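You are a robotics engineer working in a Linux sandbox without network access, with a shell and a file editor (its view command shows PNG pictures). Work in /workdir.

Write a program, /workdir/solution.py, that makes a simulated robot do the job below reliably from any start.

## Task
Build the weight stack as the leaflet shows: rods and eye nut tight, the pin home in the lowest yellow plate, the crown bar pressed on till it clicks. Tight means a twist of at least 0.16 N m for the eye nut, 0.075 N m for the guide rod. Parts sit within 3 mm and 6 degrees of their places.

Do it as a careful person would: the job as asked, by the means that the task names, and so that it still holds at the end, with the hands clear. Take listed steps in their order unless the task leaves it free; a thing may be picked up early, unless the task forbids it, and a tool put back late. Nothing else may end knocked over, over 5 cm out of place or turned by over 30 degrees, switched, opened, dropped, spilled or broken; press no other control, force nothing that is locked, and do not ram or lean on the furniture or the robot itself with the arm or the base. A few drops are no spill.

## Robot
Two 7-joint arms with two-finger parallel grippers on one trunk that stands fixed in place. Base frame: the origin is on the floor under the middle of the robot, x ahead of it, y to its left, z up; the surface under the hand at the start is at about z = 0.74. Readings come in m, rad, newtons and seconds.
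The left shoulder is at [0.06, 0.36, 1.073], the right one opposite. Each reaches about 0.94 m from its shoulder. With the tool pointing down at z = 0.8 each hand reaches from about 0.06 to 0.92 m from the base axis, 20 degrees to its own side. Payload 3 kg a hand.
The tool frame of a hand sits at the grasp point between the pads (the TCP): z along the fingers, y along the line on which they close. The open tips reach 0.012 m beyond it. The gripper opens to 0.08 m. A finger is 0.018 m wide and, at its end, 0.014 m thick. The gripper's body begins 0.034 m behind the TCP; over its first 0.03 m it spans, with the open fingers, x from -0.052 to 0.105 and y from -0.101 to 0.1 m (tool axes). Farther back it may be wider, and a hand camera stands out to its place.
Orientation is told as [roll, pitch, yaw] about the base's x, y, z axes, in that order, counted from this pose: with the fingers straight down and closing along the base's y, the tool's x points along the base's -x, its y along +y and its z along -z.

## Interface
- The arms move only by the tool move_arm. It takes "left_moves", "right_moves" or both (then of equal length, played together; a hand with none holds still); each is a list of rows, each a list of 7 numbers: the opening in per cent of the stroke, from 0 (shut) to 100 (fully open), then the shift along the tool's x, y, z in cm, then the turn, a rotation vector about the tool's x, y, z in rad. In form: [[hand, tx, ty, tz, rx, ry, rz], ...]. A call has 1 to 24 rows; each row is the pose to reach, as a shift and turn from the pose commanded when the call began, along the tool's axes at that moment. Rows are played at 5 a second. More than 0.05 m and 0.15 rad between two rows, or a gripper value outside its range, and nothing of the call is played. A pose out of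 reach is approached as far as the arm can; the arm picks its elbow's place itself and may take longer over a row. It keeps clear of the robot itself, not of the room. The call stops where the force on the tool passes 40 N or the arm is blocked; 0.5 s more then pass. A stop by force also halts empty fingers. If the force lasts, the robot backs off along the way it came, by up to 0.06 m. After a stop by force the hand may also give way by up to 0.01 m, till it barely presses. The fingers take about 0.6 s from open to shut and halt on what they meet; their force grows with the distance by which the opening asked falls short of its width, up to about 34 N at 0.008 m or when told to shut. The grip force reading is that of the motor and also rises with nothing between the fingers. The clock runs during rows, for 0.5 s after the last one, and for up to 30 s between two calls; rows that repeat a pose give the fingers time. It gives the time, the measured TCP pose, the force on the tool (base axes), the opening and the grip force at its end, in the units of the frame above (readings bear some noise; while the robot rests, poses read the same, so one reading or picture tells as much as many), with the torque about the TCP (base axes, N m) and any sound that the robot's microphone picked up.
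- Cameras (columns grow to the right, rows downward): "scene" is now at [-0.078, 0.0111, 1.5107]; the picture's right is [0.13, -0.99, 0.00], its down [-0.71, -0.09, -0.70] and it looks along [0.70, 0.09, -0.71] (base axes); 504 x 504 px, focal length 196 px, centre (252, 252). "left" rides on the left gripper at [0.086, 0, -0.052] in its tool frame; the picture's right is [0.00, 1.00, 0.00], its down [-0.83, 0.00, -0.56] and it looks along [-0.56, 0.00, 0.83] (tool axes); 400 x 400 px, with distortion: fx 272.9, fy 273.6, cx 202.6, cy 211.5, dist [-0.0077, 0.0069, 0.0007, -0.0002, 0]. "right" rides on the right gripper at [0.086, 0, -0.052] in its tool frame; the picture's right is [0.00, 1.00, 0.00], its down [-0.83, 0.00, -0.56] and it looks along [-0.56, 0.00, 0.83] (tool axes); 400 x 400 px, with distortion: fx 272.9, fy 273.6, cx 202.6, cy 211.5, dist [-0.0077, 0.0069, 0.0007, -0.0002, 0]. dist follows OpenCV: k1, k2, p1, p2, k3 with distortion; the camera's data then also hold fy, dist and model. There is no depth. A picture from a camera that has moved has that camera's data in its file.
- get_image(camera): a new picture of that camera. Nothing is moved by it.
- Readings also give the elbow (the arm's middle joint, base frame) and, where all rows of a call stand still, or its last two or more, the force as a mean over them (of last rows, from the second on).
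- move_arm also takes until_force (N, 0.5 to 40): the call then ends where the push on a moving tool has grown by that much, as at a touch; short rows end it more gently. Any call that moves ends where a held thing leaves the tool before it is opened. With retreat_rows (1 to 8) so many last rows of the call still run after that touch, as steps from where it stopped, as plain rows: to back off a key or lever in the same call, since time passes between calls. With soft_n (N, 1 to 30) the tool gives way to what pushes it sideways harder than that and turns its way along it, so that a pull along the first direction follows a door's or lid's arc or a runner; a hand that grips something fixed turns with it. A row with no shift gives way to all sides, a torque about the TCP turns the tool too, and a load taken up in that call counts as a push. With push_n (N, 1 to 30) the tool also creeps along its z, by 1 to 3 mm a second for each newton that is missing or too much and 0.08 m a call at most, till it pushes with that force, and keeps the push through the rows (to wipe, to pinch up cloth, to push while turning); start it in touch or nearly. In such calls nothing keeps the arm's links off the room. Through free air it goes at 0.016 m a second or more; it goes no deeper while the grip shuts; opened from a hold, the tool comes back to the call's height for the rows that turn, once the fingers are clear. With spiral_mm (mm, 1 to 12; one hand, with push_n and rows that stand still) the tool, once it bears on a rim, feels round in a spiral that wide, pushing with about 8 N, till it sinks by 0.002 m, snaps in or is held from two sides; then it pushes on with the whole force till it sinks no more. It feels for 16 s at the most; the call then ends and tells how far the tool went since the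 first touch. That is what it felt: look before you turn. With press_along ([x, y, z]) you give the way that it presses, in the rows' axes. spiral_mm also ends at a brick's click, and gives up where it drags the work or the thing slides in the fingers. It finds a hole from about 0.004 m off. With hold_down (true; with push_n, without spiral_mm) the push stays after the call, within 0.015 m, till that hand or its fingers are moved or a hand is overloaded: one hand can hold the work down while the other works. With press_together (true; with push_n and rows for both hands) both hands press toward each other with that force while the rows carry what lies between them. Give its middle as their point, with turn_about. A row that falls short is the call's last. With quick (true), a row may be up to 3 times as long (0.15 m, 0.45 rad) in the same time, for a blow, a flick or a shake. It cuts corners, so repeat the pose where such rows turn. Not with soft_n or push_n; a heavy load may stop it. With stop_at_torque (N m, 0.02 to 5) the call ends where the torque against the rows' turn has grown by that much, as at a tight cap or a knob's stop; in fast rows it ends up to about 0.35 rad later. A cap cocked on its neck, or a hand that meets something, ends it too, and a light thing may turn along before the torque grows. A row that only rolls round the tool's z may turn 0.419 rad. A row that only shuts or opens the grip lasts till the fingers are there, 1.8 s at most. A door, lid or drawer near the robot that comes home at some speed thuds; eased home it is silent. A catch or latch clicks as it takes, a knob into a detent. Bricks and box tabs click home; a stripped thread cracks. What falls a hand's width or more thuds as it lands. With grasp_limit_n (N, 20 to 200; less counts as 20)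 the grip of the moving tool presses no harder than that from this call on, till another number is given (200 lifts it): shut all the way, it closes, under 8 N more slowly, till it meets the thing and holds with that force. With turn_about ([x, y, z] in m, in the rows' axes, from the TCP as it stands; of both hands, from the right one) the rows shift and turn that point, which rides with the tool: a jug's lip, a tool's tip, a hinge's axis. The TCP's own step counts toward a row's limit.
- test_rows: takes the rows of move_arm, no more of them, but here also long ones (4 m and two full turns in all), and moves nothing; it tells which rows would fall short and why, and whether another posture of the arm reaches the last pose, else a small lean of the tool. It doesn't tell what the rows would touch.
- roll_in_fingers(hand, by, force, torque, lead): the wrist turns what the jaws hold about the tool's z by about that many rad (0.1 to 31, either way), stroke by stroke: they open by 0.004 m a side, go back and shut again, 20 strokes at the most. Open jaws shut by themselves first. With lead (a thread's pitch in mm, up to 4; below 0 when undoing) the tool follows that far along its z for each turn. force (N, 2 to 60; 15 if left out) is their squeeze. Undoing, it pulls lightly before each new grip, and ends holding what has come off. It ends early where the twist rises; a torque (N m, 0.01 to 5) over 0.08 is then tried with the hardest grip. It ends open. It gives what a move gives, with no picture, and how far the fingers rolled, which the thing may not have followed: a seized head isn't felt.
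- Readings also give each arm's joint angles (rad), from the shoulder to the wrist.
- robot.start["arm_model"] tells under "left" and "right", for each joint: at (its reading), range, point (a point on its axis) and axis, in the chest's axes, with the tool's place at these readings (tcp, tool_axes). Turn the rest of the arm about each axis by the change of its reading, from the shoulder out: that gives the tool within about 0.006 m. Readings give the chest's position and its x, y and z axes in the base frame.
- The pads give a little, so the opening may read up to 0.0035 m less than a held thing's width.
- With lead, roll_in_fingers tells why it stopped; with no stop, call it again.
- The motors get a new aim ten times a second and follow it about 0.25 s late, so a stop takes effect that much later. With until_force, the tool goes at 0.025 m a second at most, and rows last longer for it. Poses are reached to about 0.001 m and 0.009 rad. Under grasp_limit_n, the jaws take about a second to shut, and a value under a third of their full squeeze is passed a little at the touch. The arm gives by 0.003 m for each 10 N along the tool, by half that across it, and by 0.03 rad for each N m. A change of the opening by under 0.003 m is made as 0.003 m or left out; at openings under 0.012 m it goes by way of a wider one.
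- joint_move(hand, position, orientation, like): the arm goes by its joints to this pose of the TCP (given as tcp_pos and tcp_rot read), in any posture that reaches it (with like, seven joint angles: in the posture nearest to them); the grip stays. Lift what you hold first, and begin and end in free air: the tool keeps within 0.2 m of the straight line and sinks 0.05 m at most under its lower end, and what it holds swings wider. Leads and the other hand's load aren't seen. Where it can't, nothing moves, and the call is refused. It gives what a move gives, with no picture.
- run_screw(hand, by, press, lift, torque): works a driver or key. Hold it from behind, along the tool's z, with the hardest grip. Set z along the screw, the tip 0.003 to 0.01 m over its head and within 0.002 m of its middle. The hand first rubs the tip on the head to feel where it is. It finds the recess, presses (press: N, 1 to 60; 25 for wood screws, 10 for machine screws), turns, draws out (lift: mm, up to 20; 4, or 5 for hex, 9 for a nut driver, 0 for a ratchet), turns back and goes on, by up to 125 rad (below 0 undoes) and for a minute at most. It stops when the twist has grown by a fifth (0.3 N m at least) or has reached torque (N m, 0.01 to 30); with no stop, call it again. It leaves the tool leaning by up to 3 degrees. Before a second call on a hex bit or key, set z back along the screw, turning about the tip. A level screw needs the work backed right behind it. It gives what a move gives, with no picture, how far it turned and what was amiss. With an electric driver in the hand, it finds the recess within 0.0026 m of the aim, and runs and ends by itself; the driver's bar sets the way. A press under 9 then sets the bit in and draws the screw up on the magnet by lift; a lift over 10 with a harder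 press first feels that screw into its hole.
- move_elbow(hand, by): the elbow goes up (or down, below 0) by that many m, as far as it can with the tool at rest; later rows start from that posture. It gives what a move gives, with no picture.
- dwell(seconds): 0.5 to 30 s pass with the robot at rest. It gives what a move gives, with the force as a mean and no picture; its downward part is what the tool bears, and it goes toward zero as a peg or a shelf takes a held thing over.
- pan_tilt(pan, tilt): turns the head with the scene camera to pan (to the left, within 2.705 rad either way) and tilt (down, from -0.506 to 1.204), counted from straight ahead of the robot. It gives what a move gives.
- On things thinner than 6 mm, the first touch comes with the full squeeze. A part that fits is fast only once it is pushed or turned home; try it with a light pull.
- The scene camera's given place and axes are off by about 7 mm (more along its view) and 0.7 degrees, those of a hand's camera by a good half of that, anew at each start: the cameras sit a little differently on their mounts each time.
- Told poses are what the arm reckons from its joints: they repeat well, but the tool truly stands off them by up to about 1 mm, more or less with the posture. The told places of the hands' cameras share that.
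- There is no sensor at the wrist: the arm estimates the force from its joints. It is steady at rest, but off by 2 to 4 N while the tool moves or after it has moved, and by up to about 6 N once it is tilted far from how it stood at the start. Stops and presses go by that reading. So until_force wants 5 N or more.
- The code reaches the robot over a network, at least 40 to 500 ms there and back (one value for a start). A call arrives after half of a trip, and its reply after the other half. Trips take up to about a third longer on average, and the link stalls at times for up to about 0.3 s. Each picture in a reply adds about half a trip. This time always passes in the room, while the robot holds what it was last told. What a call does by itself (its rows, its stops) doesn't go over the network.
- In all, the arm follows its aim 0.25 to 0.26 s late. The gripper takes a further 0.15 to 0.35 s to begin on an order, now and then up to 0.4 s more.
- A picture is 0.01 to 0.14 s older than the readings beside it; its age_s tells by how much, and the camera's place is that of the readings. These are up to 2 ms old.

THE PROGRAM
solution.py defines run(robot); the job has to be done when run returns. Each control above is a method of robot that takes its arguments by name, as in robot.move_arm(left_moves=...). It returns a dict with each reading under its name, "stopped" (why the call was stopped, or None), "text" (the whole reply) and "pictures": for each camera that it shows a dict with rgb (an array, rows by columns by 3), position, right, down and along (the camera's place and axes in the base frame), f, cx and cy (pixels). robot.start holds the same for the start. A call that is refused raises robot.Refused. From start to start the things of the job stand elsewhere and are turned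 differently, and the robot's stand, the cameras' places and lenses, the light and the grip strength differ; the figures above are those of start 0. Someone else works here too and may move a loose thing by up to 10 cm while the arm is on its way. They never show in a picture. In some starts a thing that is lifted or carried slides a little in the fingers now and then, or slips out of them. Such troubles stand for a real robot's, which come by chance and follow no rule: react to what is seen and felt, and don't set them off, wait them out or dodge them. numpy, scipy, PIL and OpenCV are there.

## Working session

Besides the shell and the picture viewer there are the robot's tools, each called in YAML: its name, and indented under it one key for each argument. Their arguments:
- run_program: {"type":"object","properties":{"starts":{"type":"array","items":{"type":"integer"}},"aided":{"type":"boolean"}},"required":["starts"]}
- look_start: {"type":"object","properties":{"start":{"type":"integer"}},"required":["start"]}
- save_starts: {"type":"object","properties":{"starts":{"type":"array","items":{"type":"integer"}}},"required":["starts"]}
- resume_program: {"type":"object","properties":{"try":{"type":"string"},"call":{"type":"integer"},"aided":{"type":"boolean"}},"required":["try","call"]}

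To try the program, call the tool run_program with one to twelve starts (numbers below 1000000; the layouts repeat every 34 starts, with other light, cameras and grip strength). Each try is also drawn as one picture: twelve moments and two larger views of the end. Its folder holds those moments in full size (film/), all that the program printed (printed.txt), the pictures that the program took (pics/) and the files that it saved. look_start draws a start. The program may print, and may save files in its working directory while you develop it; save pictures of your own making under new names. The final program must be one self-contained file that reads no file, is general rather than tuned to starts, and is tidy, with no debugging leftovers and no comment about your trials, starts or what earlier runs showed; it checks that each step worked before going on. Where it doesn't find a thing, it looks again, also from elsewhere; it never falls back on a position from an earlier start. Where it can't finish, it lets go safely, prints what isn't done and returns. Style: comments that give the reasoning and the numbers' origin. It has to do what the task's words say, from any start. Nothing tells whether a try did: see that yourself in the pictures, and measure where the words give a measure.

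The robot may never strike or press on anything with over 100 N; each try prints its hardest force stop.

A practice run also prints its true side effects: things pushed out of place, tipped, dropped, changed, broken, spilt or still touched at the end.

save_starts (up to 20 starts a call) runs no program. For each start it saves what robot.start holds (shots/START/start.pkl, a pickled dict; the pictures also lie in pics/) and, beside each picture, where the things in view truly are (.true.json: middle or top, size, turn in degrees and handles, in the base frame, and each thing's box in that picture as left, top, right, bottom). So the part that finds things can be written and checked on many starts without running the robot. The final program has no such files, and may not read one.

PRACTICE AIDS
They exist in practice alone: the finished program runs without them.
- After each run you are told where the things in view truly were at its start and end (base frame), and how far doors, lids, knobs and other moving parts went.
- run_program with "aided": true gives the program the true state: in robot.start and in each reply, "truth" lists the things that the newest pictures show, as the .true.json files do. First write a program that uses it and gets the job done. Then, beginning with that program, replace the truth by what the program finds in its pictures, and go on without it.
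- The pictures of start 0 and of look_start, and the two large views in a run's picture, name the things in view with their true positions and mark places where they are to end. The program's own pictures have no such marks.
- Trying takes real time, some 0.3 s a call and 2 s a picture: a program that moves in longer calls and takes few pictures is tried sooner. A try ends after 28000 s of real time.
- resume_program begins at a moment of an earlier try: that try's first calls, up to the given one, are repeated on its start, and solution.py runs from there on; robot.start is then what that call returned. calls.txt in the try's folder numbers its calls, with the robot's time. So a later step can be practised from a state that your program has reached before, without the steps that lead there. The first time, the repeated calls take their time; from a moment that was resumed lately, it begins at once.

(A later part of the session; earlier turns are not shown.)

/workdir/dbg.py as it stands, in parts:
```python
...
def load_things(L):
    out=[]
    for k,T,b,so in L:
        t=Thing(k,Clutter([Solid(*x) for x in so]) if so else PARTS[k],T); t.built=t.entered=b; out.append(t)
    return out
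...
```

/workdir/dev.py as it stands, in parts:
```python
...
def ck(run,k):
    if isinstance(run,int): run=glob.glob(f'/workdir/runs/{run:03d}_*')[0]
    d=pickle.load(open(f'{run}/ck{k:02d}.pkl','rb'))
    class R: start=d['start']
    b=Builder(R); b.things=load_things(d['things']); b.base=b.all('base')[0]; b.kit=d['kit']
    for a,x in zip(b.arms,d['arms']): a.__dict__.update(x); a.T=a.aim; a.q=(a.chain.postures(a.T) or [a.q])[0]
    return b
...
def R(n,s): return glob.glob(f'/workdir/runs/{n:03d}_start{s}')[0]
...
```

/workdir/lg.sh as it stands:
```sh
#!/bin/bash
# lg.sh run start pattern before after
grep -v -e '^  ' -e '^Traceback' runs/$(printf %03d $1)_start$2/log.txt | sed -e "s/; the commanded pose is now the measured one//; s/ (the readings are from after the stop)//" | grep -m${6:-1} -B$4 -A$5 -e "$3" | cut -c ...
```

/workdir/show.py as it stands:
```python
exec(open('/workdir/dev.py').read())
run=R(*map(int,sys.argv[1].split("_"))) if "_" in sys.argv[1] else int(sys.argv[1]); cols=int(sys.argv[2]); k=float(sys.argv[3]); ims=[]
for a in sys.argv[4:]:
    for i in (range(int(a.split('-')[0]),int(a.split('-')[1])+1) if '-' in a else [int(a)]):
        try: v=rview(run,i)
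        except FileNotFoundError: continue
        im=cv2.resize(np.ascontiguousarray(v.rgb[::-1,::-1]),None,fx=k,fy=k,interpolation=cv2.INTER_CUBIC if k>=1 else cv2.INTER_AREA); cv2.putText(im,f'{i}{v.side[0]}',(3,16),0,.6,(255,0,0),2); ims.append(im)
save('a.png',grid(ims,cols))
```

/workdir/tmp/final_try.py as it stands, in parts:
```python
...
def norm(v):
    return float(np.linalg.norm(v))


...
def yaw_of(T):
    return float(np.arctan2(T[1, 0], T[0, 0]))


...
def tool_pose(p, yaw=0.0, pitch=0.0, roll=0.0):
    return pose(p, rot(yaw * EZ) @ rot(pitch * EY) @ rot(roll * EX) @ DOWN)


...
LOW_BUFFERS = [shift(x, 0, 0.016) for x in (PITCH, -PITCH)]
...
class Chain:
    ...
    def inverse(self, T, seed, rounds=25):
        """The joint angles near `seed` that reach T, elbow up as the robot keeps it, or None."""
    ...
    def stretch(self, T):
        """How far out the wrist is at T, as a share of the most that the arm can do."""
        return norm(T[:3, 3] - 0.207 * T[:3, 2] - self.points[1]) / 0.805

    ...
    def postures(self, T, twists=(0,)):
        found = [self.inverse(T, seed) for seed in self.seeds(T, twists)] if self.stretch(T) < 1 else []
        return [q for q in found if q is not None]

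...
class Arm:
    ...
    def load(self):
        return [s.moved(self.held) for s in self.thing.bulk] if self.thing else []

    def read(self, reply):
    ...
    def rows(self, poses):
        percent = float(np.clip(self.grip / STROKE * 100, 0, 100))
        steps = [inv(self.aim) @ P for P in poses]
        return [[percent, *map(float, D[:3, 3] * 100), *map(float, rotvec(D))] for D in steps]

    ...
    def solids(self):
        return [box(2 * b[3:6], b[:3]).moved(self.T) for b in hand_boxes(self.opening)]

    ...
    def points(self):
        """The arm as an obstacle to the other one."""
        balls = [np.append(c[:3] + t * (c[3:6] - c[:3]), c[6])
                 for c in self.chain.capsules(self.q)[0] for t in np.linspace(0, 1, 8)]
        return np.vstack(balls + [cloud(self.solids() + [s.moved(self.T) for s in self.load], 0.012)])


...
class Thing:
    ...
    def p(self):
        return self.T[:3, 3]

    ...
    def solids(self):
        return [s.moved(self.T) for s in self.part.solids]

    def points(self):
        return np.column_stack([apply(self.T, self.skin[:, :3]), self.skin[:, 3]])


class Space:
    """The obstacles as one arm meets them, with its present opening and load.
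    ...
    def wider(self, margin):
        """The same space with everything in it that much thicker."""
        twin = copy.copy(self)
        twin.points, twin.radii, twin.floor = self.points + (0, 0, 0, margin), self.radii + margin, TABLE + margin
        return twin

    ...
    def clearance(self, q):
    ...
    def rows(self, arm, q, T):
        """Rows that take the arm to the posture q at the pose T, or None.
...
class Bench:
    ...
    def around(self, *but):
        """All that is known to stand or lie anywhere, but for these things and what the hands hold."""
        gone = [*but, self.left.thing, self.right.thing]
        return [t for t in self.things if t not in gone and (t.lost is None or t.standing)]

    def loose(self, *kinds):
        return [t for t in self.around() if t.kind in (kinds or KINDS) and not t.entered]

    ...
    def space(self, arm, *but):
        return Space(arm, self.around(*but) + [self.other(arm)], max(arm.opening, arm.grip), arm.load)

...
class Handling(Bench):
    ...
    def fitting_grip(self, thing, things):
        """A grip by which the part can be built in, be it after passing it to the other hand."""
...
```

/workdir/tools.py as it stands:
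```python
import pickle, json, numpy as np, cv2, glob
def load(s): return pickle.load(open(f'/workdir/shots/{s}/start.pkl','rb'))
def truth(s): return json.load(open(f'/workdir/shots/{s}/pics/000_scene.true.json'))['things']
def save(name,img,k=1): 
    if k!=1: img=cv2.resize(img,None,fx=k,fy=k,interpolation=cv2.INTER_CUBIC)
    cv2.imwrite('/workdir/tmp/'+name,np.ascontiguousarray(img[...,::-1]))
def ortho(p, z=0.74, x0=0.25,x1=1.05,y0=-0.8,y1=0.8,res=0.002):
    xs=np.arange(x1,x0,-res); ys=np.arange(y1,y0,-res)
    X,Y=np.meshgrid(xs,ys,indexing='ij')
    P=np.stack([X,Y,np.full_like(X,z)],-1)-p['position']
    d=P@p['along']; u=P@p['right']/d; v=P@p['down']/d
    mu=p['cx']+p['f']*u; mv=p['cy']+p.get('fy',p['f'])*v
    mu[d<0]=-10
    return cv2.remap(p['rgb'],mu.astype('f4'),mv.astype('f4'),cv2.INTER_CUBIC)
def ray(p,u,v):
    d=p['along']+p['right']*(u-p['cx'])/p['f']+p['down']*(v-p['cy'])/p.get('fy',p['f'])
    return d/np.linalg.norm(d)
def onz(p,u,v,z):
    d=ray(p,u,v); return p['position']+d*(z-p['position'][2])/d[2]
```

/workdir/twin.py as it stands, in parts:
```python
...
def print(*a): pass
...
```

```bash
cd /workdir; grep -v '^  ' runs/040_start49/log.txt | head -60 | cut -c1-220; sed -n 272,283p runs/040_start49/calls.txt | cut -c1-600
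```

```text
[53 69s v21] swing home left [ 0.2902 -0.0284 -0.258  -0.     -0.1921  0.0188  0.1715]
[54 70s v21]    swung [ 0.0092 -0.0004 -0.007   0.001  -0.0071  0.0008  0.0055] [-0.0001 -0.0002  0.0001]
[69 93s v27] swing home right [ 0.2587 -0.0221 -0.232  -0.0008 -0.1751  0.0113  0.1572]
[70 94s v27]    swung [ 0.0057  0.0009 -0.002   0.0002 -0.0051 -0.0027  0.0072] [0.0002 0.0002 0.0003]
[70 94s v27] found [('base', 0.609, 0.01), ('stand', 0.745, -0.346), ('head', 0.745, -0.346), ('holder', 0.744, 0.377), ('rod', 0.744, 0.347), ('rod', 0.743, 0.407), ('red', 0.734, -0.184), ('red', 0.783, 0.222), ('red',
[72 106s v27] === checkpoint 1 call 72 cpu 12 q3 -0.007 -0.003
[75 113s v28] confirm crown 0.8623 [-0.674 -0.001  0.   ]
[75 113s v28]    last 0.9493 138
[78 118s v28]    !! move_arm stopped in row 9 (right hand): touch
[78 118s v28] TROUBLE the fingers met something beside the crown
[85 134s v29] confirm crown 0.9609 [0.606 0.039 0.   ]
[85 134s v29]    last 0.9766 128
[90 142s v29]    !! move_arm stopped in row 10 (right hand): touch
[92 144s v29]    !! move_arm stopped in row 3 (right hand): the held thing left the tool; the commanded pose is now the measured one
[92 144s v29] TROUBLE right arm: stopped in row 3 (right hand): the held thing left the tool; the commanded pose is now the measured one
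[103 165s v32] found crown 0.8107 [ 0.799 -0.035  0.746] [0. 0. 1.]
[107 175s v33] confirm crown 0.9453 [0.322 0.099 0.   ]
[107 175s v33]    last 0.9609 128
[107 175s v33] void crown 0.0003574 False
[114 187s v36] confirm crown 0.7299 [-0.574  0.615  0.   ]
[114 187s v36]    last 0.9922 128
[125 211s v36] put aside crown [ 0.437 -0.026  0.746] 1.228e-17 0.0004001 True
[129 216s v36] === checkpoint 2 call 129 cpu 18 q3 -0.009 0.335
[129 216s v36] --- step 0 rod
[136 231s v38] fixture rod 0.8184 0.7917 [ 0.1 -2.2  0.4] [ 0.0025 -0.0032 -0.0084]
[144 246s v39] regard rod 0.9054 74 [-5.6 -0.4  6.3] [-0.0013  0.0091  0.    ] [1.086 0.121 0.5  ] [0.0009 0.0047 0.01  ] 0.9054
[146 248s v40] anchor 0.8933 150 [-0.1206  0.0751  0.1305] [0.     0.0006 0.0087] [0.088 0.134 0.307]
[148 252s v41] anchor 0.7803 173 [-0.407 -0.807 -0.538] [ 0.0014  0.0012 -0.0088] [0.126 0.34  0.313]
[148 252s v41] regard rod 0.6993 153 [ 3.9 -0.6  0.1] [-0.0019 -0.0081  0.0004] [0.1518 0.1129 0.1634] [0.0008 0.0011 0.01  ] 0.6993
[155 263s v41] rim 5.882
[161 270s v41]    !! move_arm stopped in row 5 (left hand): touch
[162 272s v41]    !! move_arm stopped in row 4 (left hand): touch
[162 272s v41] poke rod 0 0 0.7 3.4 [ 3.6 -2.1 -2.9]
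[166 280s v41]    !! move_arm stopped in row 4 (left hand): touch
[166 280s v41] pull rod False -0.3 [-6.5  2.1 -1.2]
[174 350s v41]    !! roll_in_fingers fingers rolled: 17.453 | strokes: 7
[175 428s v41]    !! roll_in_fingers fingers rolled: 17.122 | strokes: 8 | stopped: the twist at the wrist rose to the torque asked for
[182 443s v43] follow base 0.9597 [ 0.1084 -0.0872  0.    ] 0.007737 2
[184 446s v44] anchor 0.9745 157 [-0.0997  0.0803 -0.1722] [ 0.0008  0.0002 -0.0103] [0.389 0.372 0.423]
[184 446s v44] locate rod 0.6952 105 [-0.2 -0.1 -1.6] [ 0.0058  0.0036 -0.    ] [0.242 0.338 0.225] 0.6952
[186 448s v44] === checkpoint 3 call 186 cpu 19 q3 0.072 0.152
[186 448s v44] --- step 1 rod
[192 458s v46] fixture rod 0.8794 0.8264 [ 1.7 -1.6 -0. ] [ 0.0033  0.0007 -0.0228]
[200 474s v47] regard rod 0.8784 74 [-6.  -0.2  6.2] [-0.0009  0.0063 -0.    ] [1.034 0.113 0.484] [0.0009 0.0045 0.01  ] 0.8784
[203 476s v48] anchor 0.7953 215 [-0.072 -0.018  0.631] [ 0.0021 -0.0005  0.0077] [0.093 0.103 0.303]
[205 479s v49] anchor 0.694 232 [ 0.167 -0.995 -0.225] [ 0.002   0.0036 -0.0088] [0.1087 0.1375 0.205 ]
[205 479s v49] regard rod 0.7778 144 [ 2.7  0.3 -7.1] [ 0.001   0.0062 -0.0002] [0.2238 0.1268 0.2895] [0.001  0.0014 0.01  ] 0.6732
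[212 490s v49]    !! move_arm stopped in row 7 (left hand): touch
[212 490s v49] rim -0.707
[218 497s v49]    !! move_arm stopped in row 5 (left hand): touch
[218 497s v49] poke rod 0 0 3.4 3.4 [ 1.9 -2.3  0.9]
[222 506s v49]    !! move_arm stopped in row 4 (left hand): touch
[222 506s v49] pull rod False -0.5 [-7.3  1.  -0.8]
[230 577s v49]    !! roll_in_fingers fingers rolled: 17.453 | strokes: 7
[231 637s v49]    !! roll_in_fingers fingers rolled: 15.708 | strokes: 6
[232 661s v49]    !! roll_in_fingers fingers rolled: 1.518 | strokes: 3 | stopped: the twist at the wrist rose to the torque asked for
[239 678s v51] follow base 0.8904 [-0.25  -0.407  0.   ] 0.007417 2
[241 680s v52] anchor 0.8226 248 [ 0.367 -0.478 -0.881] [ 0.0012 -0.      0.0016] [0.301 0.322 0.274]
[241 680s v52] locate rod 0.781 105 [-0.704  0.514 -0.5  ] [ 0.     -0.0033  0.    ] [0.241 0.341 0.219] 0.781
[243 682s v52] === checkpoint 4 call 243 cpu 21 q3 0.321 -0.072
272 733.5 s move_arm
273 734.2 s move_arm
274 741.0 s move_arm
275 746.3 s move_arm
276 748.7 s move_arm
277 750.2 s joint_move
278 751.6 s move_arm
279 757.2 s move_arm
280 758.3 s move_arm
281 759.0 s move_arm
282 759.8 s move_arm
283 765.3 s move_arm
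```

View /workdir/runs/040_start49/film.png

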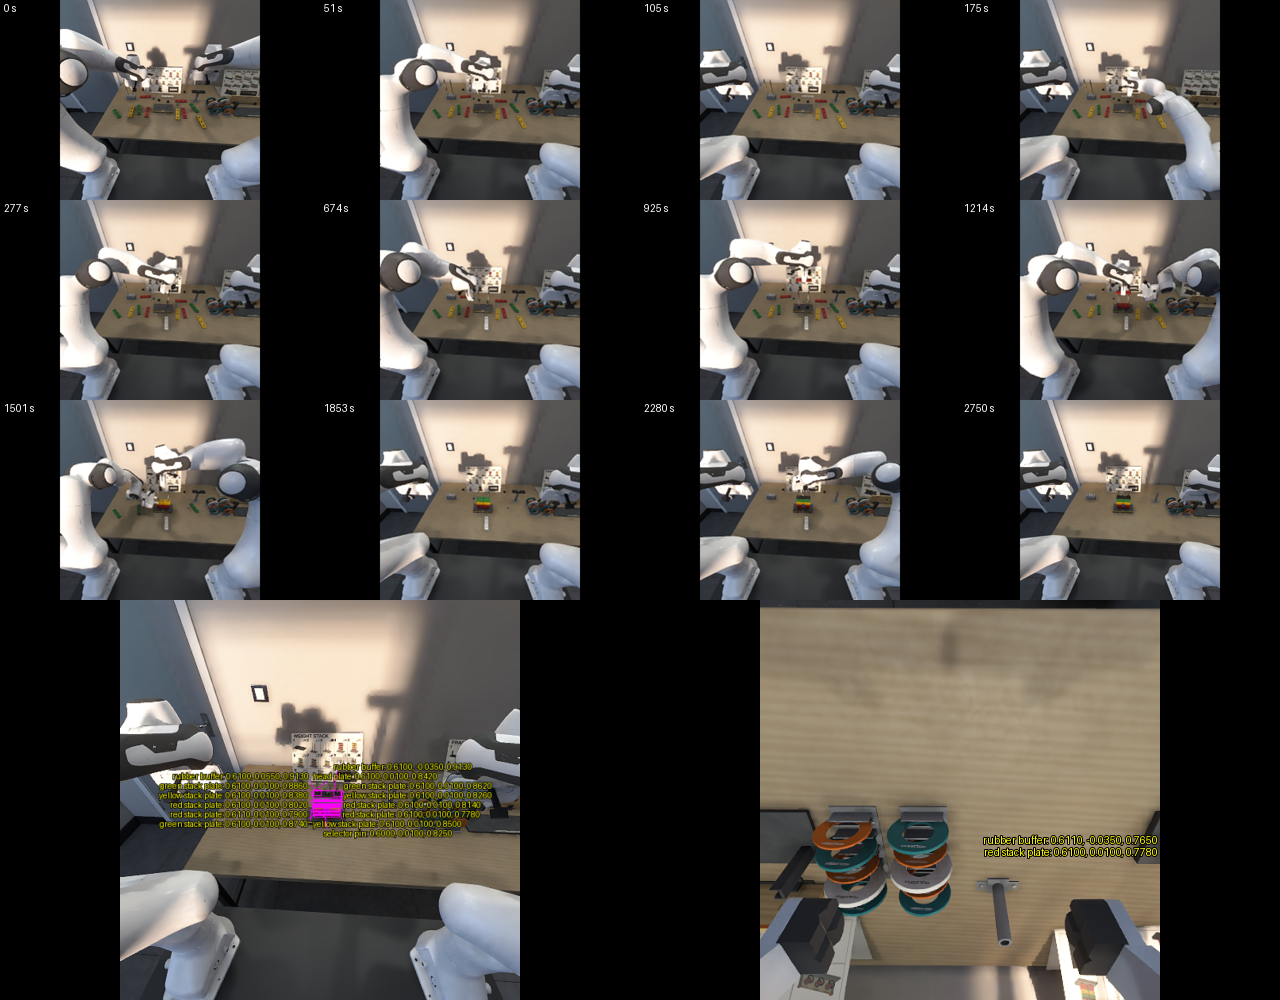

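```bash
cd /workdir; cat > tmp/k49.py <<'E'
exec(open('dev.py').read())
b=ck(R(40,49),5)
for t in b.things: print(t.kind,t.p.round(3),round(yaw_of(t.T),2), [ (s.T[:3,3].round(3),s.half.round(3)) for s in t.solids()] if t.kind in('clutter','wall') else '')
for a in b.arms: a.q=a.home_posture; a.T=a.aim=a.home
goal=b.base.T@LOW_BUFFERS[1]
b.wanted='buffer',b.arms
over = tool_pose((*goal[:2, 3], b.base.p[2] + 0.32)); shortest = min(arm.chain.stretch(over) for arm in b.arms)
b.wanted='buffer',[arm for arm in b.arms if arm.chain.stretch(over) <= max(0.985, shortest)]
for t in sorted(b.loose('buffer'),key=lambda t:norm(t.p-b.base.p)):
    g=b.fitting_grip(t,b.around()); print(t.p,g and (g.arm.side,g.T[:3,:].round(3),g.opening))
    if g: break
E
python3 tmp/k49.py
```

```text
base [0.609 0.01  0.749] -1.56 
stand [ 0.745 -0.346  0.74 ] 1.56 
head [ 0.745 -0.346  0.876] 1.56 
holder [0.744 0.377 0.74 ] 1.59 
rod [ 0.61  -0.035  0.99 ] -1.56 
rod [0.609 0.055 0.99 ] -1.56 
red [ 0.734 -0.184  0.746] 1.58 
red [0.783 0.222 0.746] 1.73 
red [ 0.564 -0.2    0.746] 0.08 
red [0.555 0.166 0.746] -0.0 
yellow [ 0.467 -0.343  0.746] 0.16 
yellow [ 0.543 -0.134  0.746] 3.07 
yellow [0.544 0.327 0.746] 0.04 
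green [ 0.639 -0.311  0.746] 0.36 
green [0.579 0.256 0.746] 0.24 
green [0.516 0.463 0.746] 0.79 
buffer [ 0.901 -0.248  0.747] 0.0 
buffer [ 0.715 -0.04   0.747] 0.0 
buffer [ 0.61  -0.035  0.765] -1.56 
buffer [0.915 0.276 0.747] 0.0 
clutter [1.01  0.289 0.74 ] 0.0 [(array([1.078, 0.289, 0.852]), array([0.05 , 0.051, 0.155]))]
clutter [ 0.981 -0.015  0.74 ] 0.0 [(array([ 0.981, -0.015,  0.798]), array([0.027, 0.033, 0.058]))]
clutter [0.954 0.135 0.74 ] 0.0 [(array([0.982, 0.135, 0.852]), array([0.05 , 0.095, 0.155]))]
clutter [ 0.639 -0.484  0.74 ] 0.0 [(array([ 0.639, -0.484,  0.798]), array([0.093, 0.043, 0.058]))]
clutter [ 0.637 -0.606  0.74 ] 0.0 [(array([ 0.637, -0.606,  0.798]), array([0.094, 0.042, 0.058]))]
wall [1.077 0.    0.74 ] 0.0 [(array([1.077, 0.   , 0.94 ]), array([0.  , 0.75, 0.2 ]))]
nut [ 0.67  -0.138  0.746] 1.73 
crown [ 0.437 -0.026  0.746] 0.0 
[ 0.7151 -0.0399  0.747 ] None
[ 0.9013 -0.2479  0.747 ] ('right', array([[ 0.584, -0.707,  0.399,  0.901],
       [-0.584, -0.707, -0.399, -0.248],
       [ 0.565,  0.   , -0.825,  0.757]]), 0.041999999999999996)
```

```bash
cd /workdir; cat >> tmp/k49.py <<'E'
arm=g.arm; arm.opening=arm.grip=g.opening
T=g.hover@g.T; sp=b.space(arm)
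for q in arm.chain.postures(T):
    way=sp.rows(arm,q,T); print(len(way)); qq=arm.q
    for i,P in enumerate(way):
        qq=arm.chain.inverse(P,qq)
        if i>17:
            cs={t.kind+str(t.p[:2].round(2)):Space(arm,[t],g.opening).wider(.03).clearance(qq)+.03 for t in b.around()}
            k=min(cs,key=cs.get); print(i+1,P[:3,3].round(3),P[:3,2].round(2),qq.round(2),k,round(cs[k],3))
E
python3 tmp/k49.py | tail -22; python3 show.py 40_49 4 .8 4 5 6 7 12 13 14 15; ls runs/040_start49/film
```

```text
clutter [0.954 0.135 0.74 ] 0.0 [(array([0.982, 0.135, 0.852]), array([0.05 , 0.095, 0.155]))]
clutter [ 0.639 -0.484  0.74 ] 0.0 [(array([ 0.639, -0.484,  0.798]), array([0.093, 0.043, 0.058]))]
clutter [ 0.637 -0.606  0.74 ] 0.0 [(array([ 0.637, -0.606,  0.798]), array([0.094, 0.042, 0.058]))]
wall [1.077 0.    0.74 ] 0.0 [(array([1.077, 0.   , 0.94 ]), array([0.  , 0.75, 0.2 ]))]
nut [ 0.67  -0.138  0.746] 1.73 
crown [ 0.437 -0.026  0.746] 0.0 
[ 0.7151 -0.0399  0.747 ] None
[ 0.9013 -0.2479  0.747 ] ('right', array([[ 0.584, -0.707,  0.399,  0.901],
       [-0.584, -0.707, -0.399, -0.248],
       [ 0.565,  0.   , -0.825,  0.757]]), 0.041999999999999996)
29
19 [ 0.877 -0.293  0.987] [ 0.33 -0.38 -0.86] [ 0.13  0.85  0.05  1.11 -0.59  0.97 -1.64] base[0.61 0.01] 0.031
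20 [ 0.884 -0.283  0.976] [ 0.35 -0.39 -0.85] [ 0.14  0.89  0.05  1.06 -0.61  0.96 -1.68] base[0.61 0.01] 0.031
21 [ 0.891 -0.272  0.964] [ 0.37 -0.39 -0.84] [ 0.16  0.94  0.05  1.01 -0.63  0.96 -1.72] base[0.61 0.01] 0.031
22 [ 0.896 -0.26   0.952] [ 0.38 -0.4  -0.84] [ 0.17  0.98  0.05  0.97 -0.65  0.95 -1.77] base[0.61 0.01] 0.031
23 [ 0.901 -0.248  0.94 ] [ 0.4  -0.4  -0.83] [ 0.19  1.03  0.05  0.92 -0.67  0.95 -1.81] base[0.61 0.01] 0.031
24 [ 0.901 -0.248  0.94 ] [ 0.4  -0.4  -0.83] [ 0.19  1.03  0.05  0.92 -0.67  0.95 -1.81] base[0.61 0.01] 0.031
25 [ 0.905 -0.249  0.897] [ 0.4  -0.4  -0.83] [ 0.19  1.12  0.03  0.87 -0.67  0.92 -1.79] base[0.61 0.01] 0.031
26 [ 0.905 -0.249  0.855] [ 0.4  -0.4  -0.83] [ 0.2   1.2   0.01  0.82 -0.68  0.88 -1.77] head[ 0.75 -0.35] 0.021
27 [ 0.903 -0.248  0.812] [ 0.4  -0.4  -0.83] [ 0.2   1.29  0.    0.77 -0.68  0.85 -1.75] head[ 0.75 -0.35] 0.013
28 [ 0.901 -0.248  0.797] [ 0.4  -0.4  -0.83] [ 0.2   1.32 -0.    0.76 -0.69  0.84 -1.74] head[ 0.75 -0.35] 0.012
29 [ 0.901 -0.248  0.797] [ 0.4  -0.4  -0.83] [ 0.2   1.32 -0.    0.76 -0.69  0.84 -1.74] head[ 0.75 -0.35] 0.012
00_0s.png
01_51s.png
02_105s.png
03_175s.png
04_277s.png
05_674s.png
06_925s.png
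07_1214s.png
08_1501s.png
09_1853s.png
10_2280s.png
11_2750s.png
```

View /workdir/tmp/a.png

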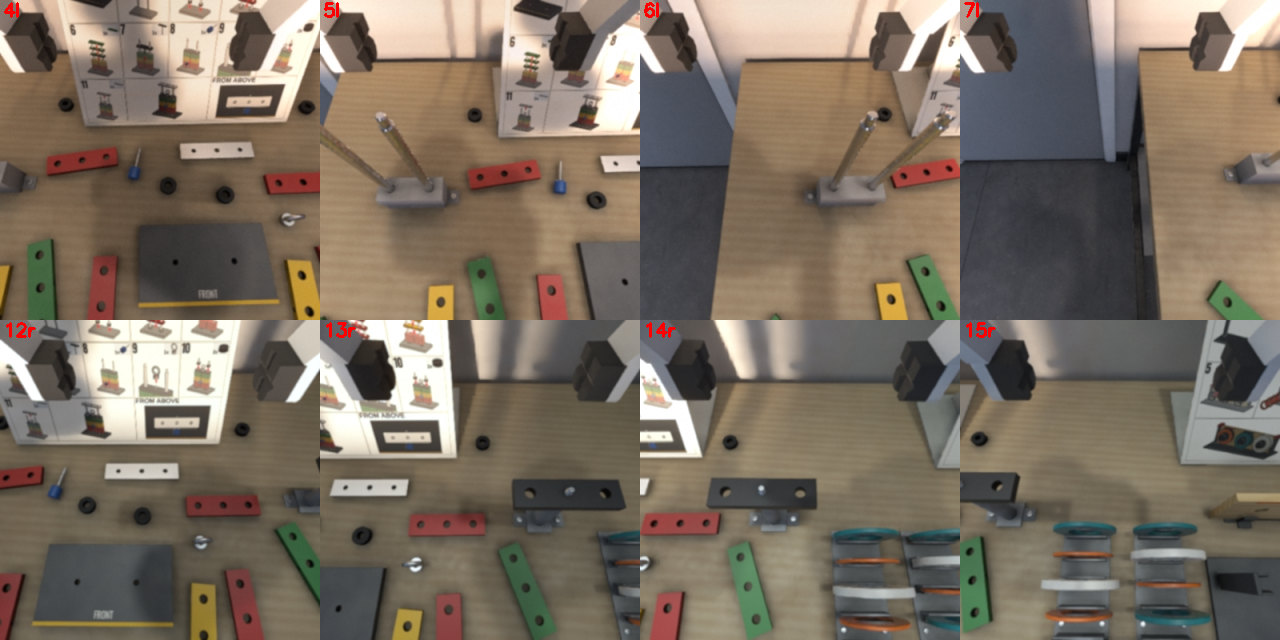

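```bash
cd /workdir; cat > tmp/leaf.py <<'E'
exec(open('dev.py').read())
for run in sorted(glob.glob('runs/03[7-9]_*')+glob.glob('runs/040_*')):
    try: d=pickle.load(open(run+'/ck01.pkl','rb'))
    except FileNotFoundError: continue
    T=load_things(d['things']); st=[t for t in T if t.kind=='stand'][0].p; b=T[0].p
    s=''
    for t in T:
        if t.kind=='clutter':
            so=t.solids()[0]; P=t.points(); s+=(' L' if so.half[2]>.1 else ' r')+f'[x{P[:,0].min()-b[0]:.2f} y{P[:,1].min()-b[1]:.2f}..{P[:,1].max()-b[1]:.2f}]'
        if t.kind=='wall': s+=f' W{t.p[0]-b[0]:.2f}'
    print(run[5:].replace('start',''),b[:2].round(2),s)
E
python3 tmp/leaf.py
```

```text
037_11 [0.61 0.01]  L[x0.24 y-0.24..0.18] r[x-0.06 y-0.54..-0.45] r[x-0.06 y-0.66..-0.57] W0.47
037_14 [0.61 0.11]  L[x0.24 y-0.81..-0.67] L[x0.23 y-0.22..0.21] r[x-0.05 y-0.81..-0.69] r[x-0.06 y-0.54..-0.45] r[x-0.06 y-0.66..-0.57] W0.47
037_15 [0.61 0.01]  L[x0.25 y-0.20..0.22] r[x-0.06 y-0.54..-0.45] r[x-0.06 y-0.66..-0.57] W0.47
037_16 [0.56 0.06]  L[x0.24 y-0.76..-0.67] L[x0.24 y-0.21..0.21] r[x-0.06 y-0.76..-0.69] r[x-0.06 y-0.66..-0.57] r[x-0.06 y-0.54..-0.45] W0.47
037_18 [0.56 0.16]  L[x0.24 y-0.19..0.24] L[x0.24 y-0.86..-0.66] r[x-0.06 y-0.86..-0.69] r[x-0.06 y-0.54..-0.45] r[x-0.06 y-0.66..-0.57] W0.47
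037_19 [0.56 0.16]  L[x0.25 y-0.23..0.20] L[x0.24 y-0.86..-0.67] r[x0.10 y-0.84..-0.78] r[x-0.06 y-0.86..-0.69] r[x-0.06 y-0.54..-0.45] r[x-0.06 y-0.66..-0.57] W0.47
037_20 [0.61 0.06]  L[x0.24 y-0.19..0.24] L[x0.24 y-0.76..-0.67] r[x-0.05 y-0.76..-0.69] r[x-0.06 y-0.54..-0.45] r[x-0.06 y-0.66..-0.57] W0.46
037_23 [ 0.56 -0.04]  L[x0.24 y-0.23..0.20] r[x-0.06 y-0.54..-0.45] r[x-0.06 y-0.66..-0.57] W0.47
037_25 [0.66 0.06]  L[x0.23 y-0.76..-0.67] L[x0.23 y-0.18..0.25] r[x-0.06 y-0.76..-0.69] r[x-0.06 y-0.67..-0.57] r[x-0.07 y-0.54..-0.45] W0.45
037_26 [0.61 0.16]  L[x0.24 y-0.24..0.19] L[x0.24 y-0.86..-0.67] r[x-0.06 y-0.86..-0.69] r[x-0.06 y-0.54..-0.45] r[x-0.06 y-0.66..-0.57] W0.46
037_27 [0.61 0.06]  r[x0.38 y-0.45..-0.28] L[x0.24 y-0.21..0.21] L[x0.24 y-0.76..-0.67] r[x-0.05 y-0.76..-0.69] r[x-0.06 y-0.54..-0.45] r[x-0.06 y-0.66..-0.57] W0.46
037_28 [0.61 0.06]  L[x0.24 y-0.76..-0.67] L[x0.23 y-0.23..0.19] r[x-0.05 y-0.76..-0.69] r[x-0.06 y-0.54..-0.45] r[x-0.06 y-0.66..-0.57] W0.47
038_0 [0.61 0.11]  L[x0.25 y-0.23..0.19] L[x0.24 y-0.81..-0.67] r[x-0.05 y-0.81..-0.69] r[x-0.06 y-0.54..-0.45] r[x-0.06 y-0.66..-0.57] W0.46
038_10 [0.56 0.06]  L[x0.26 y-0.20..0.22] L[x0.24 y-0.76..-0.67] r[x-0.06 y-0.76..-0.69] r[x-0.06 y-0.54..-0.45] r[x-0.06 y-0.66..-0.57] W0.47
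038_13 [0.66 0.06]  L[x0.26 y-0.76..-0.67] L[x0.23 y-0.19..0.24] r[x-0.06 y-0.76..-0.69] r[x-0.06 y-0.54..-0.45] r[x-0.06 y-0.67..-0.57] W0.45
038_2 [ 0.56 -0.04]  L[x0.20 y-0.25..0.19] r[x-0.06 y-0.55..-0.45] r[x-0.06 y-0.66..-0.57] W0.47
038_21 [0.66 0.01]  L[x0.23 y-0.18..0.24] r[x-0.06 y-0.54..-0.45] r[x-0.06 y-0.68..-0.57] W0.45
038_22 [0.61 0.11]  L[x0.24 y-0.20..0.23] L[x0.24 y-0.81..-0.67] r[x-0.05 y-0.81..-0.69] r[x-0.06 y-0.54..-0.45] r[x-0.06 y-0.66..-0.57] W0.46
038_30 [0.66 0.01]  L[x0.23 y-0.22..0.20] r[x-0.06 y-0.54..-0.45] r[x-0.06 y-0.68..-0.57] W0.45
038_31 [0.66 0.06]  L[x0.24 y-0.21..0.22] L[x0.24 y-0.76..-0.67] r[x-0.06 y-0.76..-0.69] r[x-0.06 y-0.54..-0.45] r[x-0.06 y-0.67..-0.57] W0.45
038_4 [0.56 0.06]  L[x0.24 y-0.76..-0.67] L[x0.23 y-0.22..0.20] r[x-0.06 y-0.76..-0.69] r[x-0.07 y-0.54..-0.45] r[x-0.07 y-0.66..-0.57] W0.47
038_6 [0.61 0.11]  L[x0.24 y-0.21..0.22] r[x0.24 y-0.81..-0.67] r[x-0.06 y-0.81..-0.69] r[x-0.06 y-0.54..-0.45] r[x-0.06 y-0.66..-0.57] W0.47
038_7 [ 0.61 -0.09]  L[x0.24 y-0.20..0.24] r[x-0.06 y-0.54..-0.45] W0.47
038_8 [0.61 0.11]  L[x0.25 y-0.22..0.22] L[x0.24 y-0.81..-0.67] r[x-0.05 y-0.81..-0.69] r[x-0.06 y-0.54..-0.45] r[x-0.06 y-0.66..-0.57] W0.46
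039_1 [ 0.56 -0.04]  L[x0.22 y-0.18..0.26] r[x-0.06 y-0.55..-0.45] r[x-0.06 y-0.66..-0.57] W0.47
039_11 [0.61 0.01]  L[x0.24 y-0.24..0.18] r[x-0.06 y-0.66..-0.57] r[x-0.06 y-0.54..-0.45] W0.47
039_12 [0.61 0.11]  L[x0.24 y-0.81..-0.67] L[x0.22 y-0.20..0.23] r[x-0.06 y-0.81..-0.69] r[x-0.06 y-0.54..-0.45] r[x-0.06 y-0.66..-0.57] W0.47
039_14 [0.61 0.11]  L[x0.24 y-0.81..-0.67] L[x0.23 y-0.22..0.21] r[x-0.05 y-0.81..-0.69] r[x-0.06 y-0.54..-0.45] r[x-0.06 y-0.66..-0.57] W0.47
039_17 [0.56 0.06]  L[x0.25 y-0.20..0.22] L[x0.24 y-0.76..-0.67] r[x-0.06 y-0.76..-0.69] r[x-0.06 y-0.54..-0.45] r[x-0.06 y-0.66..-0.57] W0.47
039_24 [0.66 0.06]  L[x0.24 y-0.20..0.23] L[x0.24 y-0.76..-0.67] r[x-0.05 y-0.76..-0.69] r[x-0.06 y-0.54..-0.45] r[x-0.06 y-0.67..-0.57] W0.45
039_29 [ 0.61 -0.04]  L[x0.24 y-0.21..0.22] r[x-0.06 y-0.54..-0.45] r[x-0.06 y-0.66..-0.57] W0.47
039_3 [0.56 0.01]  L[x0.24 y-0.25..0.18] r[x-0.06 y-0.54..-0.45] r[x-0.06 y-0.66..-0.57] W0.47
039_32 [0.61 0.16]  L[x0.24 y-0.18..0.27] L[x0.24 y-0.86..-0.67] r[x-0.05 y-0.86..-0.69] r[x-0.06 y-0.54..-0.45] r[x-0.06 y-0.66..-0.57] W0.46
039_33 [ 0.61 -0.04]  L[x0.24 y-0.23..0.21] r[x-0.06 y-0.54..-0.45] r[x-0.06 y-0.66..-0.57] W0.47
039_5 [ 0.56 -0.04]  L[x0.25 y-0.21..0.21] r[x-0.06 y-0.55..-0.45] r[x-0.06 y-0.66..-0.57] W0.47
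039_9 [0.56 0.16]  L[x0.24 y-0.86..-0.67] L[x0.24 y-0.21..0.21] r[x-0.06 y-0.86..-0.69] r[x-0.06 y-0.54..-0.45] r[x-0.06 y-0.66..-0.57] W0.47
040_43 [0.56 0.16]  L[x0.23 y-0.21..0.22] L[x0.23 y-0.86..-0.67] r[x-0.06 y-0.86..-0.69] r[x-0.07 y-0.54..-0.45] r[x-0.07 y-0.66..-0.57] W0.47
040_49 [0.61 0.01]  L[x0.35 y0.23..0.33] r[x0.34 y-0.06..0.01] L[x0.25 y0.03..0.22] r[x-0.06 y-0.54..-0.45] r[x-0.07 y-0.66..-0.57] W0.47
040_50 [0.56 0.06]  L[x0.24 y-0.76..-0.67] L[x0.24 y-0.21..0.21] r[x-0.06 y-0.76..-0.69] r[x-0.06 y-0.54..-0.45] r[x-0.06 y-0.66..-0.57] W0.46
040_52 [0.56 0.16]  L[x0.24 y-0.19..0.24] L[x0.24 y-0.86..-0.66] r[x-0.05 y-0.86..-0.69] r[x-0.06 y-0.54..-0.45] r[x-0.06 y-0.66..-0.57] W0.47
040_53 [0.56 0.16]  L[x0.25 y-0.23..0.20] L[x0.24 y-0.86..-0.67] r[x-0.06 y-0.86..-0.69] r[x-0.06 y-0.54..-0.45] r[x-0.07 y-0.66..-0.57] W0.47
040_54 [0.61 0.06]  L[x0.25 y-0.19..0.23] L[x0.24 y-0.76..-0.67] r[x-0.05 y-0.76..-0.69] r[x-0.06 y-0.54..-0.45] r[x-0.06 y-0.66..-0.57] W0.47
040_57 [ 0.56 -0.04]  L[x0.23 y-0.23..0.21] r[x-0.06 y-0.55..-0.45] r[x-0.06 y-0.66..-0.57] W0.47
040_58 [0.66 0.06]  L[x0.24 y-0.20..0.23] L[x0.24 y-0.76..-0.67] r[x-0.06 y-0.76..-0.69] r[x-0.06 y-0.54..-0.45] r[x-0.06 y-0.67..-0.57] W0.45
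040_59 [0.66 0.06]  L[x0.24 y-0.76..-0.67] L[x0.23 y-0.18..0.26] r[x-0.05 y-0.76..-0.69] r[x-0.06 y-0.54..-0.45] r[x-0.06 y-0.67..-0.57] W0.45
040_60 [0.61 0.16]  L[x0.24 y-0.86..-0.66] L[x0.23 y-0.24..0.19] r[x-0.06 y-0.86..-0.69] r[x-0.06 y-0.54..-0.45] r[x-0.06 y-0.66..-0.57] W0.47
040_61 [0.61 0.06]  L[x0.24 y-0.22..0.21] L[x0.24 y-0.76..-0.67] r[x-0.05 y-0.76..-0.69] r[x-0.06 y-0.54..-0.45] r[x-0.06 y-0.66..-0.57] W0.47
040_62 [0.61 0.06]  L[x0.24 y-0.76..-0.67] L[x0.23 y-0.23..0.19] r[x-0.05 y-0.76..-0.69] r[x-0.06 y-0.54..-0.45] r[x-0.06 y-0.65..-0.57] W0.46
```

```bash
cd /workdir; ./lg.sh 40 59 "does not hold the pin" 14 24 1; echo ......; grep -v '^  ' runs/040_start59/log.txt | tail -24 | cut -c1-170
```

```text
[70 117s v27]    swung [ 0.0055  0.0007 -0.0051 -0.0011 -0.005   0.0008  0.007 ] [0.0001 0.0003 0.0002]
[70 117s v27] found [('base', 0.66, 0.06), ('stand', 0.796, -0.295), ('head', 0.796, -0.295), ('holder', 0.795, 0.425), ('rod', 0.795, 0.395), ('rod', 0.795, 0.455), ('red', 0.661, 0.447), ('red', 0.7
[72 128s v27] === checkpoint 1 call 72 cpu 12 q3 -0.005 -0.005
[76 139s v28] confirm yellow 0.854 [0.738 0.377 0.   ]
[76 139s v28]    last 1 137
[85 163s v28] put aside yellow [ 0.538 -0.05   0.746] -0.7854 0.0004 True
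[88 170s v28] swing home right [ 0.565 -0.102 -0.499 -0.012 -0.38   0.071  0.344]
[89 172s v28]    swung [ 0.0075 -0.0013 -0.0051  0.0039 -0.002  -0.0022  0.002 ] [ 0.0002  0.0005 -0.0007]
[92 178s v29] confirm red 0.9854 [ 0.2778 -0.2436  0.    ]
[92 178s v29]    last 1 137
[99 194s v29] put aside red [0.538 0.2   0.746] 0.7854 -9.725e-05 True
[104 204s v30] confirm pin 0.9 [ 1.116 -0.345  0.   ]
[104 204s v30]    last 0.98 50
[109 214s v30] bad hold pin left 0.0248 28.1 [0.764 0.18  0.757]
[109 214s v30] TROUBLE the left hand does not hold the pin as it should
[120 238s v33]   fallen? pin 0.35224333 0.3777 188 [0.856 0.183 0.749] [0.07  0.    0.998]
[120 238s v33]   fallen? pin 0.34997532 0.4202 188 [0.863 0.158 0.749] [-0.073  0.     0.997]
[120 238s v33]   fallen? pin 0.34862792 0.3636 187 [0.854 0.177 0.75 ] [0. 0. 1.]
[120 238s v33]   fallen? pin 0.34460974 0.5873 189 [0.872 0.154 0.75 ] [0. 0. 1.]
[120 238s v33]   fallen? pin 0.34306598 0.3155 187 [0.857 0.189 0.753] [0.154 0.    0.988]
[120 238s v33]   fallen? pin 0.33788085 0.4974 189 [0.871 0.154 0.75 ] [0. 0. 1.]
[120 238s v33]   fallen? pin 0.33126128 0.4021 189 [0.863 0.159 0.746] [-0.187  0.     0.982]
[120 238s v33]   fallen? pin 0.33000153 0.5537 121 [0.894 0.188 0.745] [-0.226  0.     0.974]
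[120 238s v33]   fallen? pin 0.32707748 0.4974 189 [0.883 0.198 0.75 ] [0. 0. 1.]
[120 238s v33]   fallen? pin 0.36912882 0.3883 188 [0.855 0.182 0.756] [0.316 0.    0.949]
[120 238s v33]   fallen? pin 0.36650234 0.3757 189 [0.852 0.175 0.761] [0.343 0.    0.939]
[120 238s v33]   fallen? pin 0.36429834 0.2888 187 [0.857 0.188 0.755] [ 0.262 -0.     0.965]
[120 238s v33]   fallen? pin 0.36119848 0.4656 189 [0.861 0.161 0.762] [0.358 0.    0.934]
[120 238s v33]   fallen? pin 0.35917628 0.4787 188 [0.855 0.17  0.762] [ 0.455 -0.     0.89 ]
[120 238s v33]   fallen? pin 0.31750885 0.5266 188 [0.868 0.179 0.774] [0.98 0.   0.2 ]
[120 238s v33]   fallen? pin 0.31750885 0.4759 187 [0.867 0.179 0.775] [ 0.981 -0.     0.196]
[120 238s v33]   fallen? pin 0.31750885 0.5053 188 [0.868 0.179 0.774] [0.98  0.    0.198]
[120 238s v33]   fallen? pin 0.31750885 0.5053 188 [0.867 0.179 0.775] [0.981 0.    0.192]
[120 238s v33]   fallen? pin 0.31750885 0.5372 188 [0.867 0.179 0.775] [0.979 0.    0.203]
[120 238s v33] found pin 0.5873 [0.876 0.177 0.75 ] [0. 0. 1.]
[128 260s v36] confirm crown 0.9225 [0.581 0.126 0.   ]
[128 260s v36]    last 0.9453 128
[137 280s v36]    !! move_arm stopped in row 10 (left hand): touch
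[137 280s v36] put aside crown [0.488 0.075 0.746] -6.063e-17 -0.0002969 True
......
[956 2266s v195]   fallen? pin 0.49703622 0.6296 189 [0.813 0.163 0.75 ] [0. 0. 1.]
[956 2266s v195]   fallen? pin 0.49176684 0.4115 192 [0.834 0.187 0.755] [0.319 0.    0.948]
[956 2266s v195]   fallen? pin 0.4908639 0.3979 191 [0.834 0.187 0.756] [0.321 0.    0.947]
[956 2266s v195]   fallen? pin 0.4863243 0.455 189 [0.818 0.208 0.747] [-0.087 -0.     0.996]
[956 2266s v195]   fallen? pin 0.4851081 0.6911 191 [0.815 0.163 0.754] [0.197 0.    0.98 ]
[956 2266s v195]   fallen? pin 0.49877954 0.4921 189 [0.818 0.208 0.747] [-0.113  0.     0.994]
[956 2266s v195]   fallen? pin 0.49351338 0.6772 189 [0.812 0.163 0.75 ] [0. 0. 1.]
[956 2266s v195]   fallen? pin 0.49241453 0.3495 186 [0.839 0.186 0.753] [-0.06   0.     0.998]
[956 2266s v195]   fallen? pin 0.4900191 0.3602 186 [0.839 0.186 0.753] [-0.095  0.     0.996]
[956 2266s v195]   fallen? pin 0.48710695 0.7196 189 [0.814 0.163 0.751] [0.083 0.    0.997]
[956 2266s v195]   fallen? pin 0.51864386 0.7606 188 [0.813 0.163 0.752] [0.126 0.    0.992]
[956 2266s v195]   fallen? pin 0.51424265 0.2674 187 [0.793 0.182 0.759] [0.182 0.    0.983]
[956 2266s v195]   fallen? pin 0.50264573 0.5185 189 [0.802 0.174 0.768] [0.655 0.    0.756]
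[956 2266s v195]   fallen? pin 0.49686998 0.3191 188 [0.796 0.19  0.763] [0.508 0.    0.862]
[956 2266s v195]   fallen? pin 0.49419332 0.3583 187 [0.796 0.174 0.763] [0.351 0.    0.937]
[956 2266s v195]   fallen? pin 0.5055767 0.5372 188 [0.81  0.186 0.773] [0.985 0.    0.175]
[956 2266s v195]   fallen? pin 0.5055767 0.5561 187 [0.81  0.186 0.773] [0.983 0.    0.183]
[956 2266s v195]   fallen? pin 0.5055767 0.5266 188 [0.81  0.186 0.773] [0.985 0.    0.175]
[956 2266s v195]   fallen? pin 0.5055767 0.5508 187 [0.81  0.186 0.773] [0.984 0.    0.18 ]
[956 2266s v195]   fallen? pin 0.5055767 0.5266 188 [0.81  0.186 0.773] [0.984 0.    0.176]
[956 2266s v195] found pin 0.7606 [0.814 0.185 0.75 ] [0.126 0.    0.992]
[956 2266s v195] Traceback (most recent call last):
<run_path>.Hopeless: no pin can be reached
```

```bash
cd /workdir; ./lg.sh 40 61 "TROUBLE buffer" 6 50 1
```

```text
[1050 2312s v155] locate pin 1 27 [-0.396  0.277  0.109] [ 0.     -0.003   0.0063] [0.321 0.359 0.492] 1
[1052 2314s v155] === checkpoint 20 call 1052 cpu 53 q3 0.084 0.208
[1052 2314s v155] --- step 18 buffer
[1056 2324s v156] confirm buffer 0.8871 [ 0.458 -0.019  0.   ]
[1056 2324s v156]    last 0.8984 68
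[1064 2336s v156]    !! move_arm heard: thud | stopped in row 9 (left hand): the held thing left the tool
[1064 2336s v156] TROUBLE buffer left arm: stopped in row 9 (left hand): the held thing left the tool
[1074 2355s v159]   fallen? buffer 0.6387068 0.4129 204 [0.744 0.082 0.754] [ 0.067 -0.041  0.997]
[1074 2355s v159]   fallen? buffer 0.6387068 0.3731 204 [0.745 0.082 0.754] [ 0.113 -0.114  0.987]
[1074 2355s v159]   fallen? buffer 0.6387068 0.4548 204 [0.744 0.082 0.755] [ 0.041 -0.07   0.997]
[1074 2355s v159]   fallen? buffer 0.6387068 0.4156 204 [0.744 0.082 0.754] [-0.035 -0.053  0.998]
[1074 2355s v159]   fallen? buffer 0.6387068 0.4108 204 [0.744 0.082 0.754] [-0.057 -0.06   0.997]
[1074 2355s v159]   fallen? buffer 0.70801777 0.5065 204 [0.745 0.082 0.753] [-0.169  0.669  0.723]
[1074 2355s v159]   fallen? buffer 0.6981879 0.5446 204 [0.745 0.082 0.754] [-0.398  0.545  0.738]
[1074 2355s v159]   fallen? buffer 0.67882246 0.5199 204 [0.745 0.082 0.753] [0.103 0.684 0.722]
[1074 2355s v159]   fallen? buffer 0.6677112 0.422 204 [0.744 0.082 0.754] [-0.208  0.179  0.962]
[1074 2355s v159]   fallen? buffer 0.6457584 0.4387 204 [0.744 0.082 0.755] [-0.003  0.056  0.998]
[1074 2355s v159]   fallen? buffer 0.7958217 0.9059 204 [0.744 0.082 0.754] [-0.004 -0.999  0.037]
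[1074 2355s v159]   fallen? buffer 0.78868836 0.9059 204 [0.744 0.082 0.754] [0.002 0.999 0.037]
[1074 2355s v159]   fallen? buffer 0.75902927 0.4792 144 [0.745 0.082 0.753] [-0.009 -0.997  0.076]
[1074 2355s v159]   fallen? buffer 0.7588366 0.9059 204 [0.744 0.082 0.754] [ 0.005 -0.999  0.037]
[1074 2355s v159]   fallen? buffer 0.7429468 0.9059 204 [0.744 0.082 0.754] [-0.007  0.999  0.037]
[1074 2355s v159] found buffer 0.9059 [0.744 0.082 0.754] [-0.004 -0.999  0.037]
[1080 2372s v161] follow base 0.849 [-0.0801 -0.0511  0.    ] -0.003169 2
[1114 2414s v177] found crown 0.841 [0.412 0.075 0.746] [0. 0. 1.]
[1114 2414s v177]   fallen? buffer 0.37753573 0.5187 246 [0.748 0.081 0.753] [ 0.213 -0.078  0.974]
[1114 2414s v177]   fallen? buffer 0.37753573 0.5237 245 [0.747 0.081 0.754] [ 0.161 -0.138  0.977]
[1114 2414s v177]   fallen? buffer 0.37753573 0.5273 245 [0.747 0.081 0.754] [ 0.068 -0.213  0.975]
[1114 2414s v177]   fallen? buffer 0.37753573 0.5206 245 [0.747 0.081 0.753] [ 0.    -0.222  0.975]
[1114 2414s v177]   fallen? buffer 0.37753573 0.5168 244 [0.747 0.081 0.754] [-0.127 -0.178  0.976]
[1114 2414s v177]   fallen? buffer 0.41194066 0.5384 246 [0.746 0.081 0.754] [-0.151  0.323  0.934]
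[1114 2414s v177]   fallen? buffer 0.40587306 0.5442 246 [0.746 0.081 0.754] [-0.244  0.223  0.944]
[1114 2414s v177]   fallen? buffer 0.40155038 0.5532 247 [0.746 0.081 0.754] [-0.019  0.363  0.932]
[1114 2414s v177]   fallen? buffer 0.39405435 0.4598 240 [0.744 0.082 0.754] [0.065 0.376 0.924]
[1114 2414s v177]   fallen? buffer 0.38599902 0.5494 247 [0.746 0.081 0.754] [0.122 0.346 0.93 ]
[1114 2414s v177]   fallen? buffer 0.46865255 0.6632 95 [0.279 0.422 0.758] [ 0.007 -0.97   0.244]
[1114 2414s v177] found buffer 0.6632 [0.279 0.422 0.758] [ 0.007 -0.97   0.244]
[1125 2440s v180]   fallen? buffer 0.13801931 0.1669 154 [0.452 0.625 0.772] [-0.005 -0.954  0.299]
[1125 2440s v180]   fallen? buffer 0.12782289 0.2525 124 [0.458 0.631 0.764] [-0.023  0.92   0.392]
[1125 2440s v180]   fallen? buffer 0.12563665 0.2105 120 [0.452 0.631 0.766] [ 0.025 -0.954  0.298]
[1125 2440s v180]   fallen? buffer 0.12344499 0.2232 112 [0.453 0.622 0.775] [0.069 0.914 0.4  ]
[1160 2484s v196] found crown 0.9232 [0.412 0.075 0.746] [0. 0. 1.]
[1160 2484s v196]   fallen? buffer 0.37264258 0.4731 204 [0.743 0.082 0.754] [-0.165  0.031  0.986]
[1160 2484s v196]   fallen? buffer 0.37264258 0.4855 204 [0.743 0.082 0.754] [-0.116  0.096  0.989]
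[1160 2484s v196]   fallen? buffer 0.37264258 0.4855 204 [0.744 0.082 0.754] [0.023 0.186 0.982]
[1160 2484s v196]   fallen? buffer 0.37264258 0.471 204 [0.744 0.082 0.754] [0.07  0.155 0.985]
[1160 2484s v196]   fallen? buffer 0.37264258 0.4892 204 [0.744 0.082 0.754] [0.17  0.078 0.982]
[1160 2484s v196]   fallen? buffer 0.4142347 0.6129 204 [0.745 0.082 0.754] [0.091 0.777 0.624]
[1160 2484s v196]   fallen? buffer 0.40823406 0.5194 204 [0.742 0.083 0.754] [-0.014  0.555  0.832]
[1160 2484s v196]   fallen? buffer 0.4032011 0.5806 204 [0.744 0.082 0.754] [0.338 0.695 0.635]
[1160 2484s v196]   fallen? buffer 0.3910472 0.5054 204 [0.746 0.081 0.755] [0.185 0.321 0.929]
[1160 2484s v196]   fallen? buffer 0.38591453 0.5091 204 [0.747 0.081 0.755] [-0.174  0.25   0.953]
[1160 2484s v196]   fallen? buffer 0.4583073 0.9023 184 [0.744 0.082 0.754] [ 0.003 -1.     0.025]
[1160 2484s v196]   fallen? buffer 0.4556769 0.9023 184 [0.744 0.082 0.754] [0.001 1.    0.024]
[1160 2484s v196]   fallen? buffer 0.45300952 0.9023 184 [0.744 0.082 0.754] [-0.005  1.     0.025]
[1160 2484s v196]   fallen? buffer 0.45245057 0.9023 184 [0.744 0.082 0.754] [-0.003 -1.     0.023]
[1160 2484s v196] found buffer 0.9023 [0.744 0.082 0.754] [ 0.003 -1.     0.025]
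```

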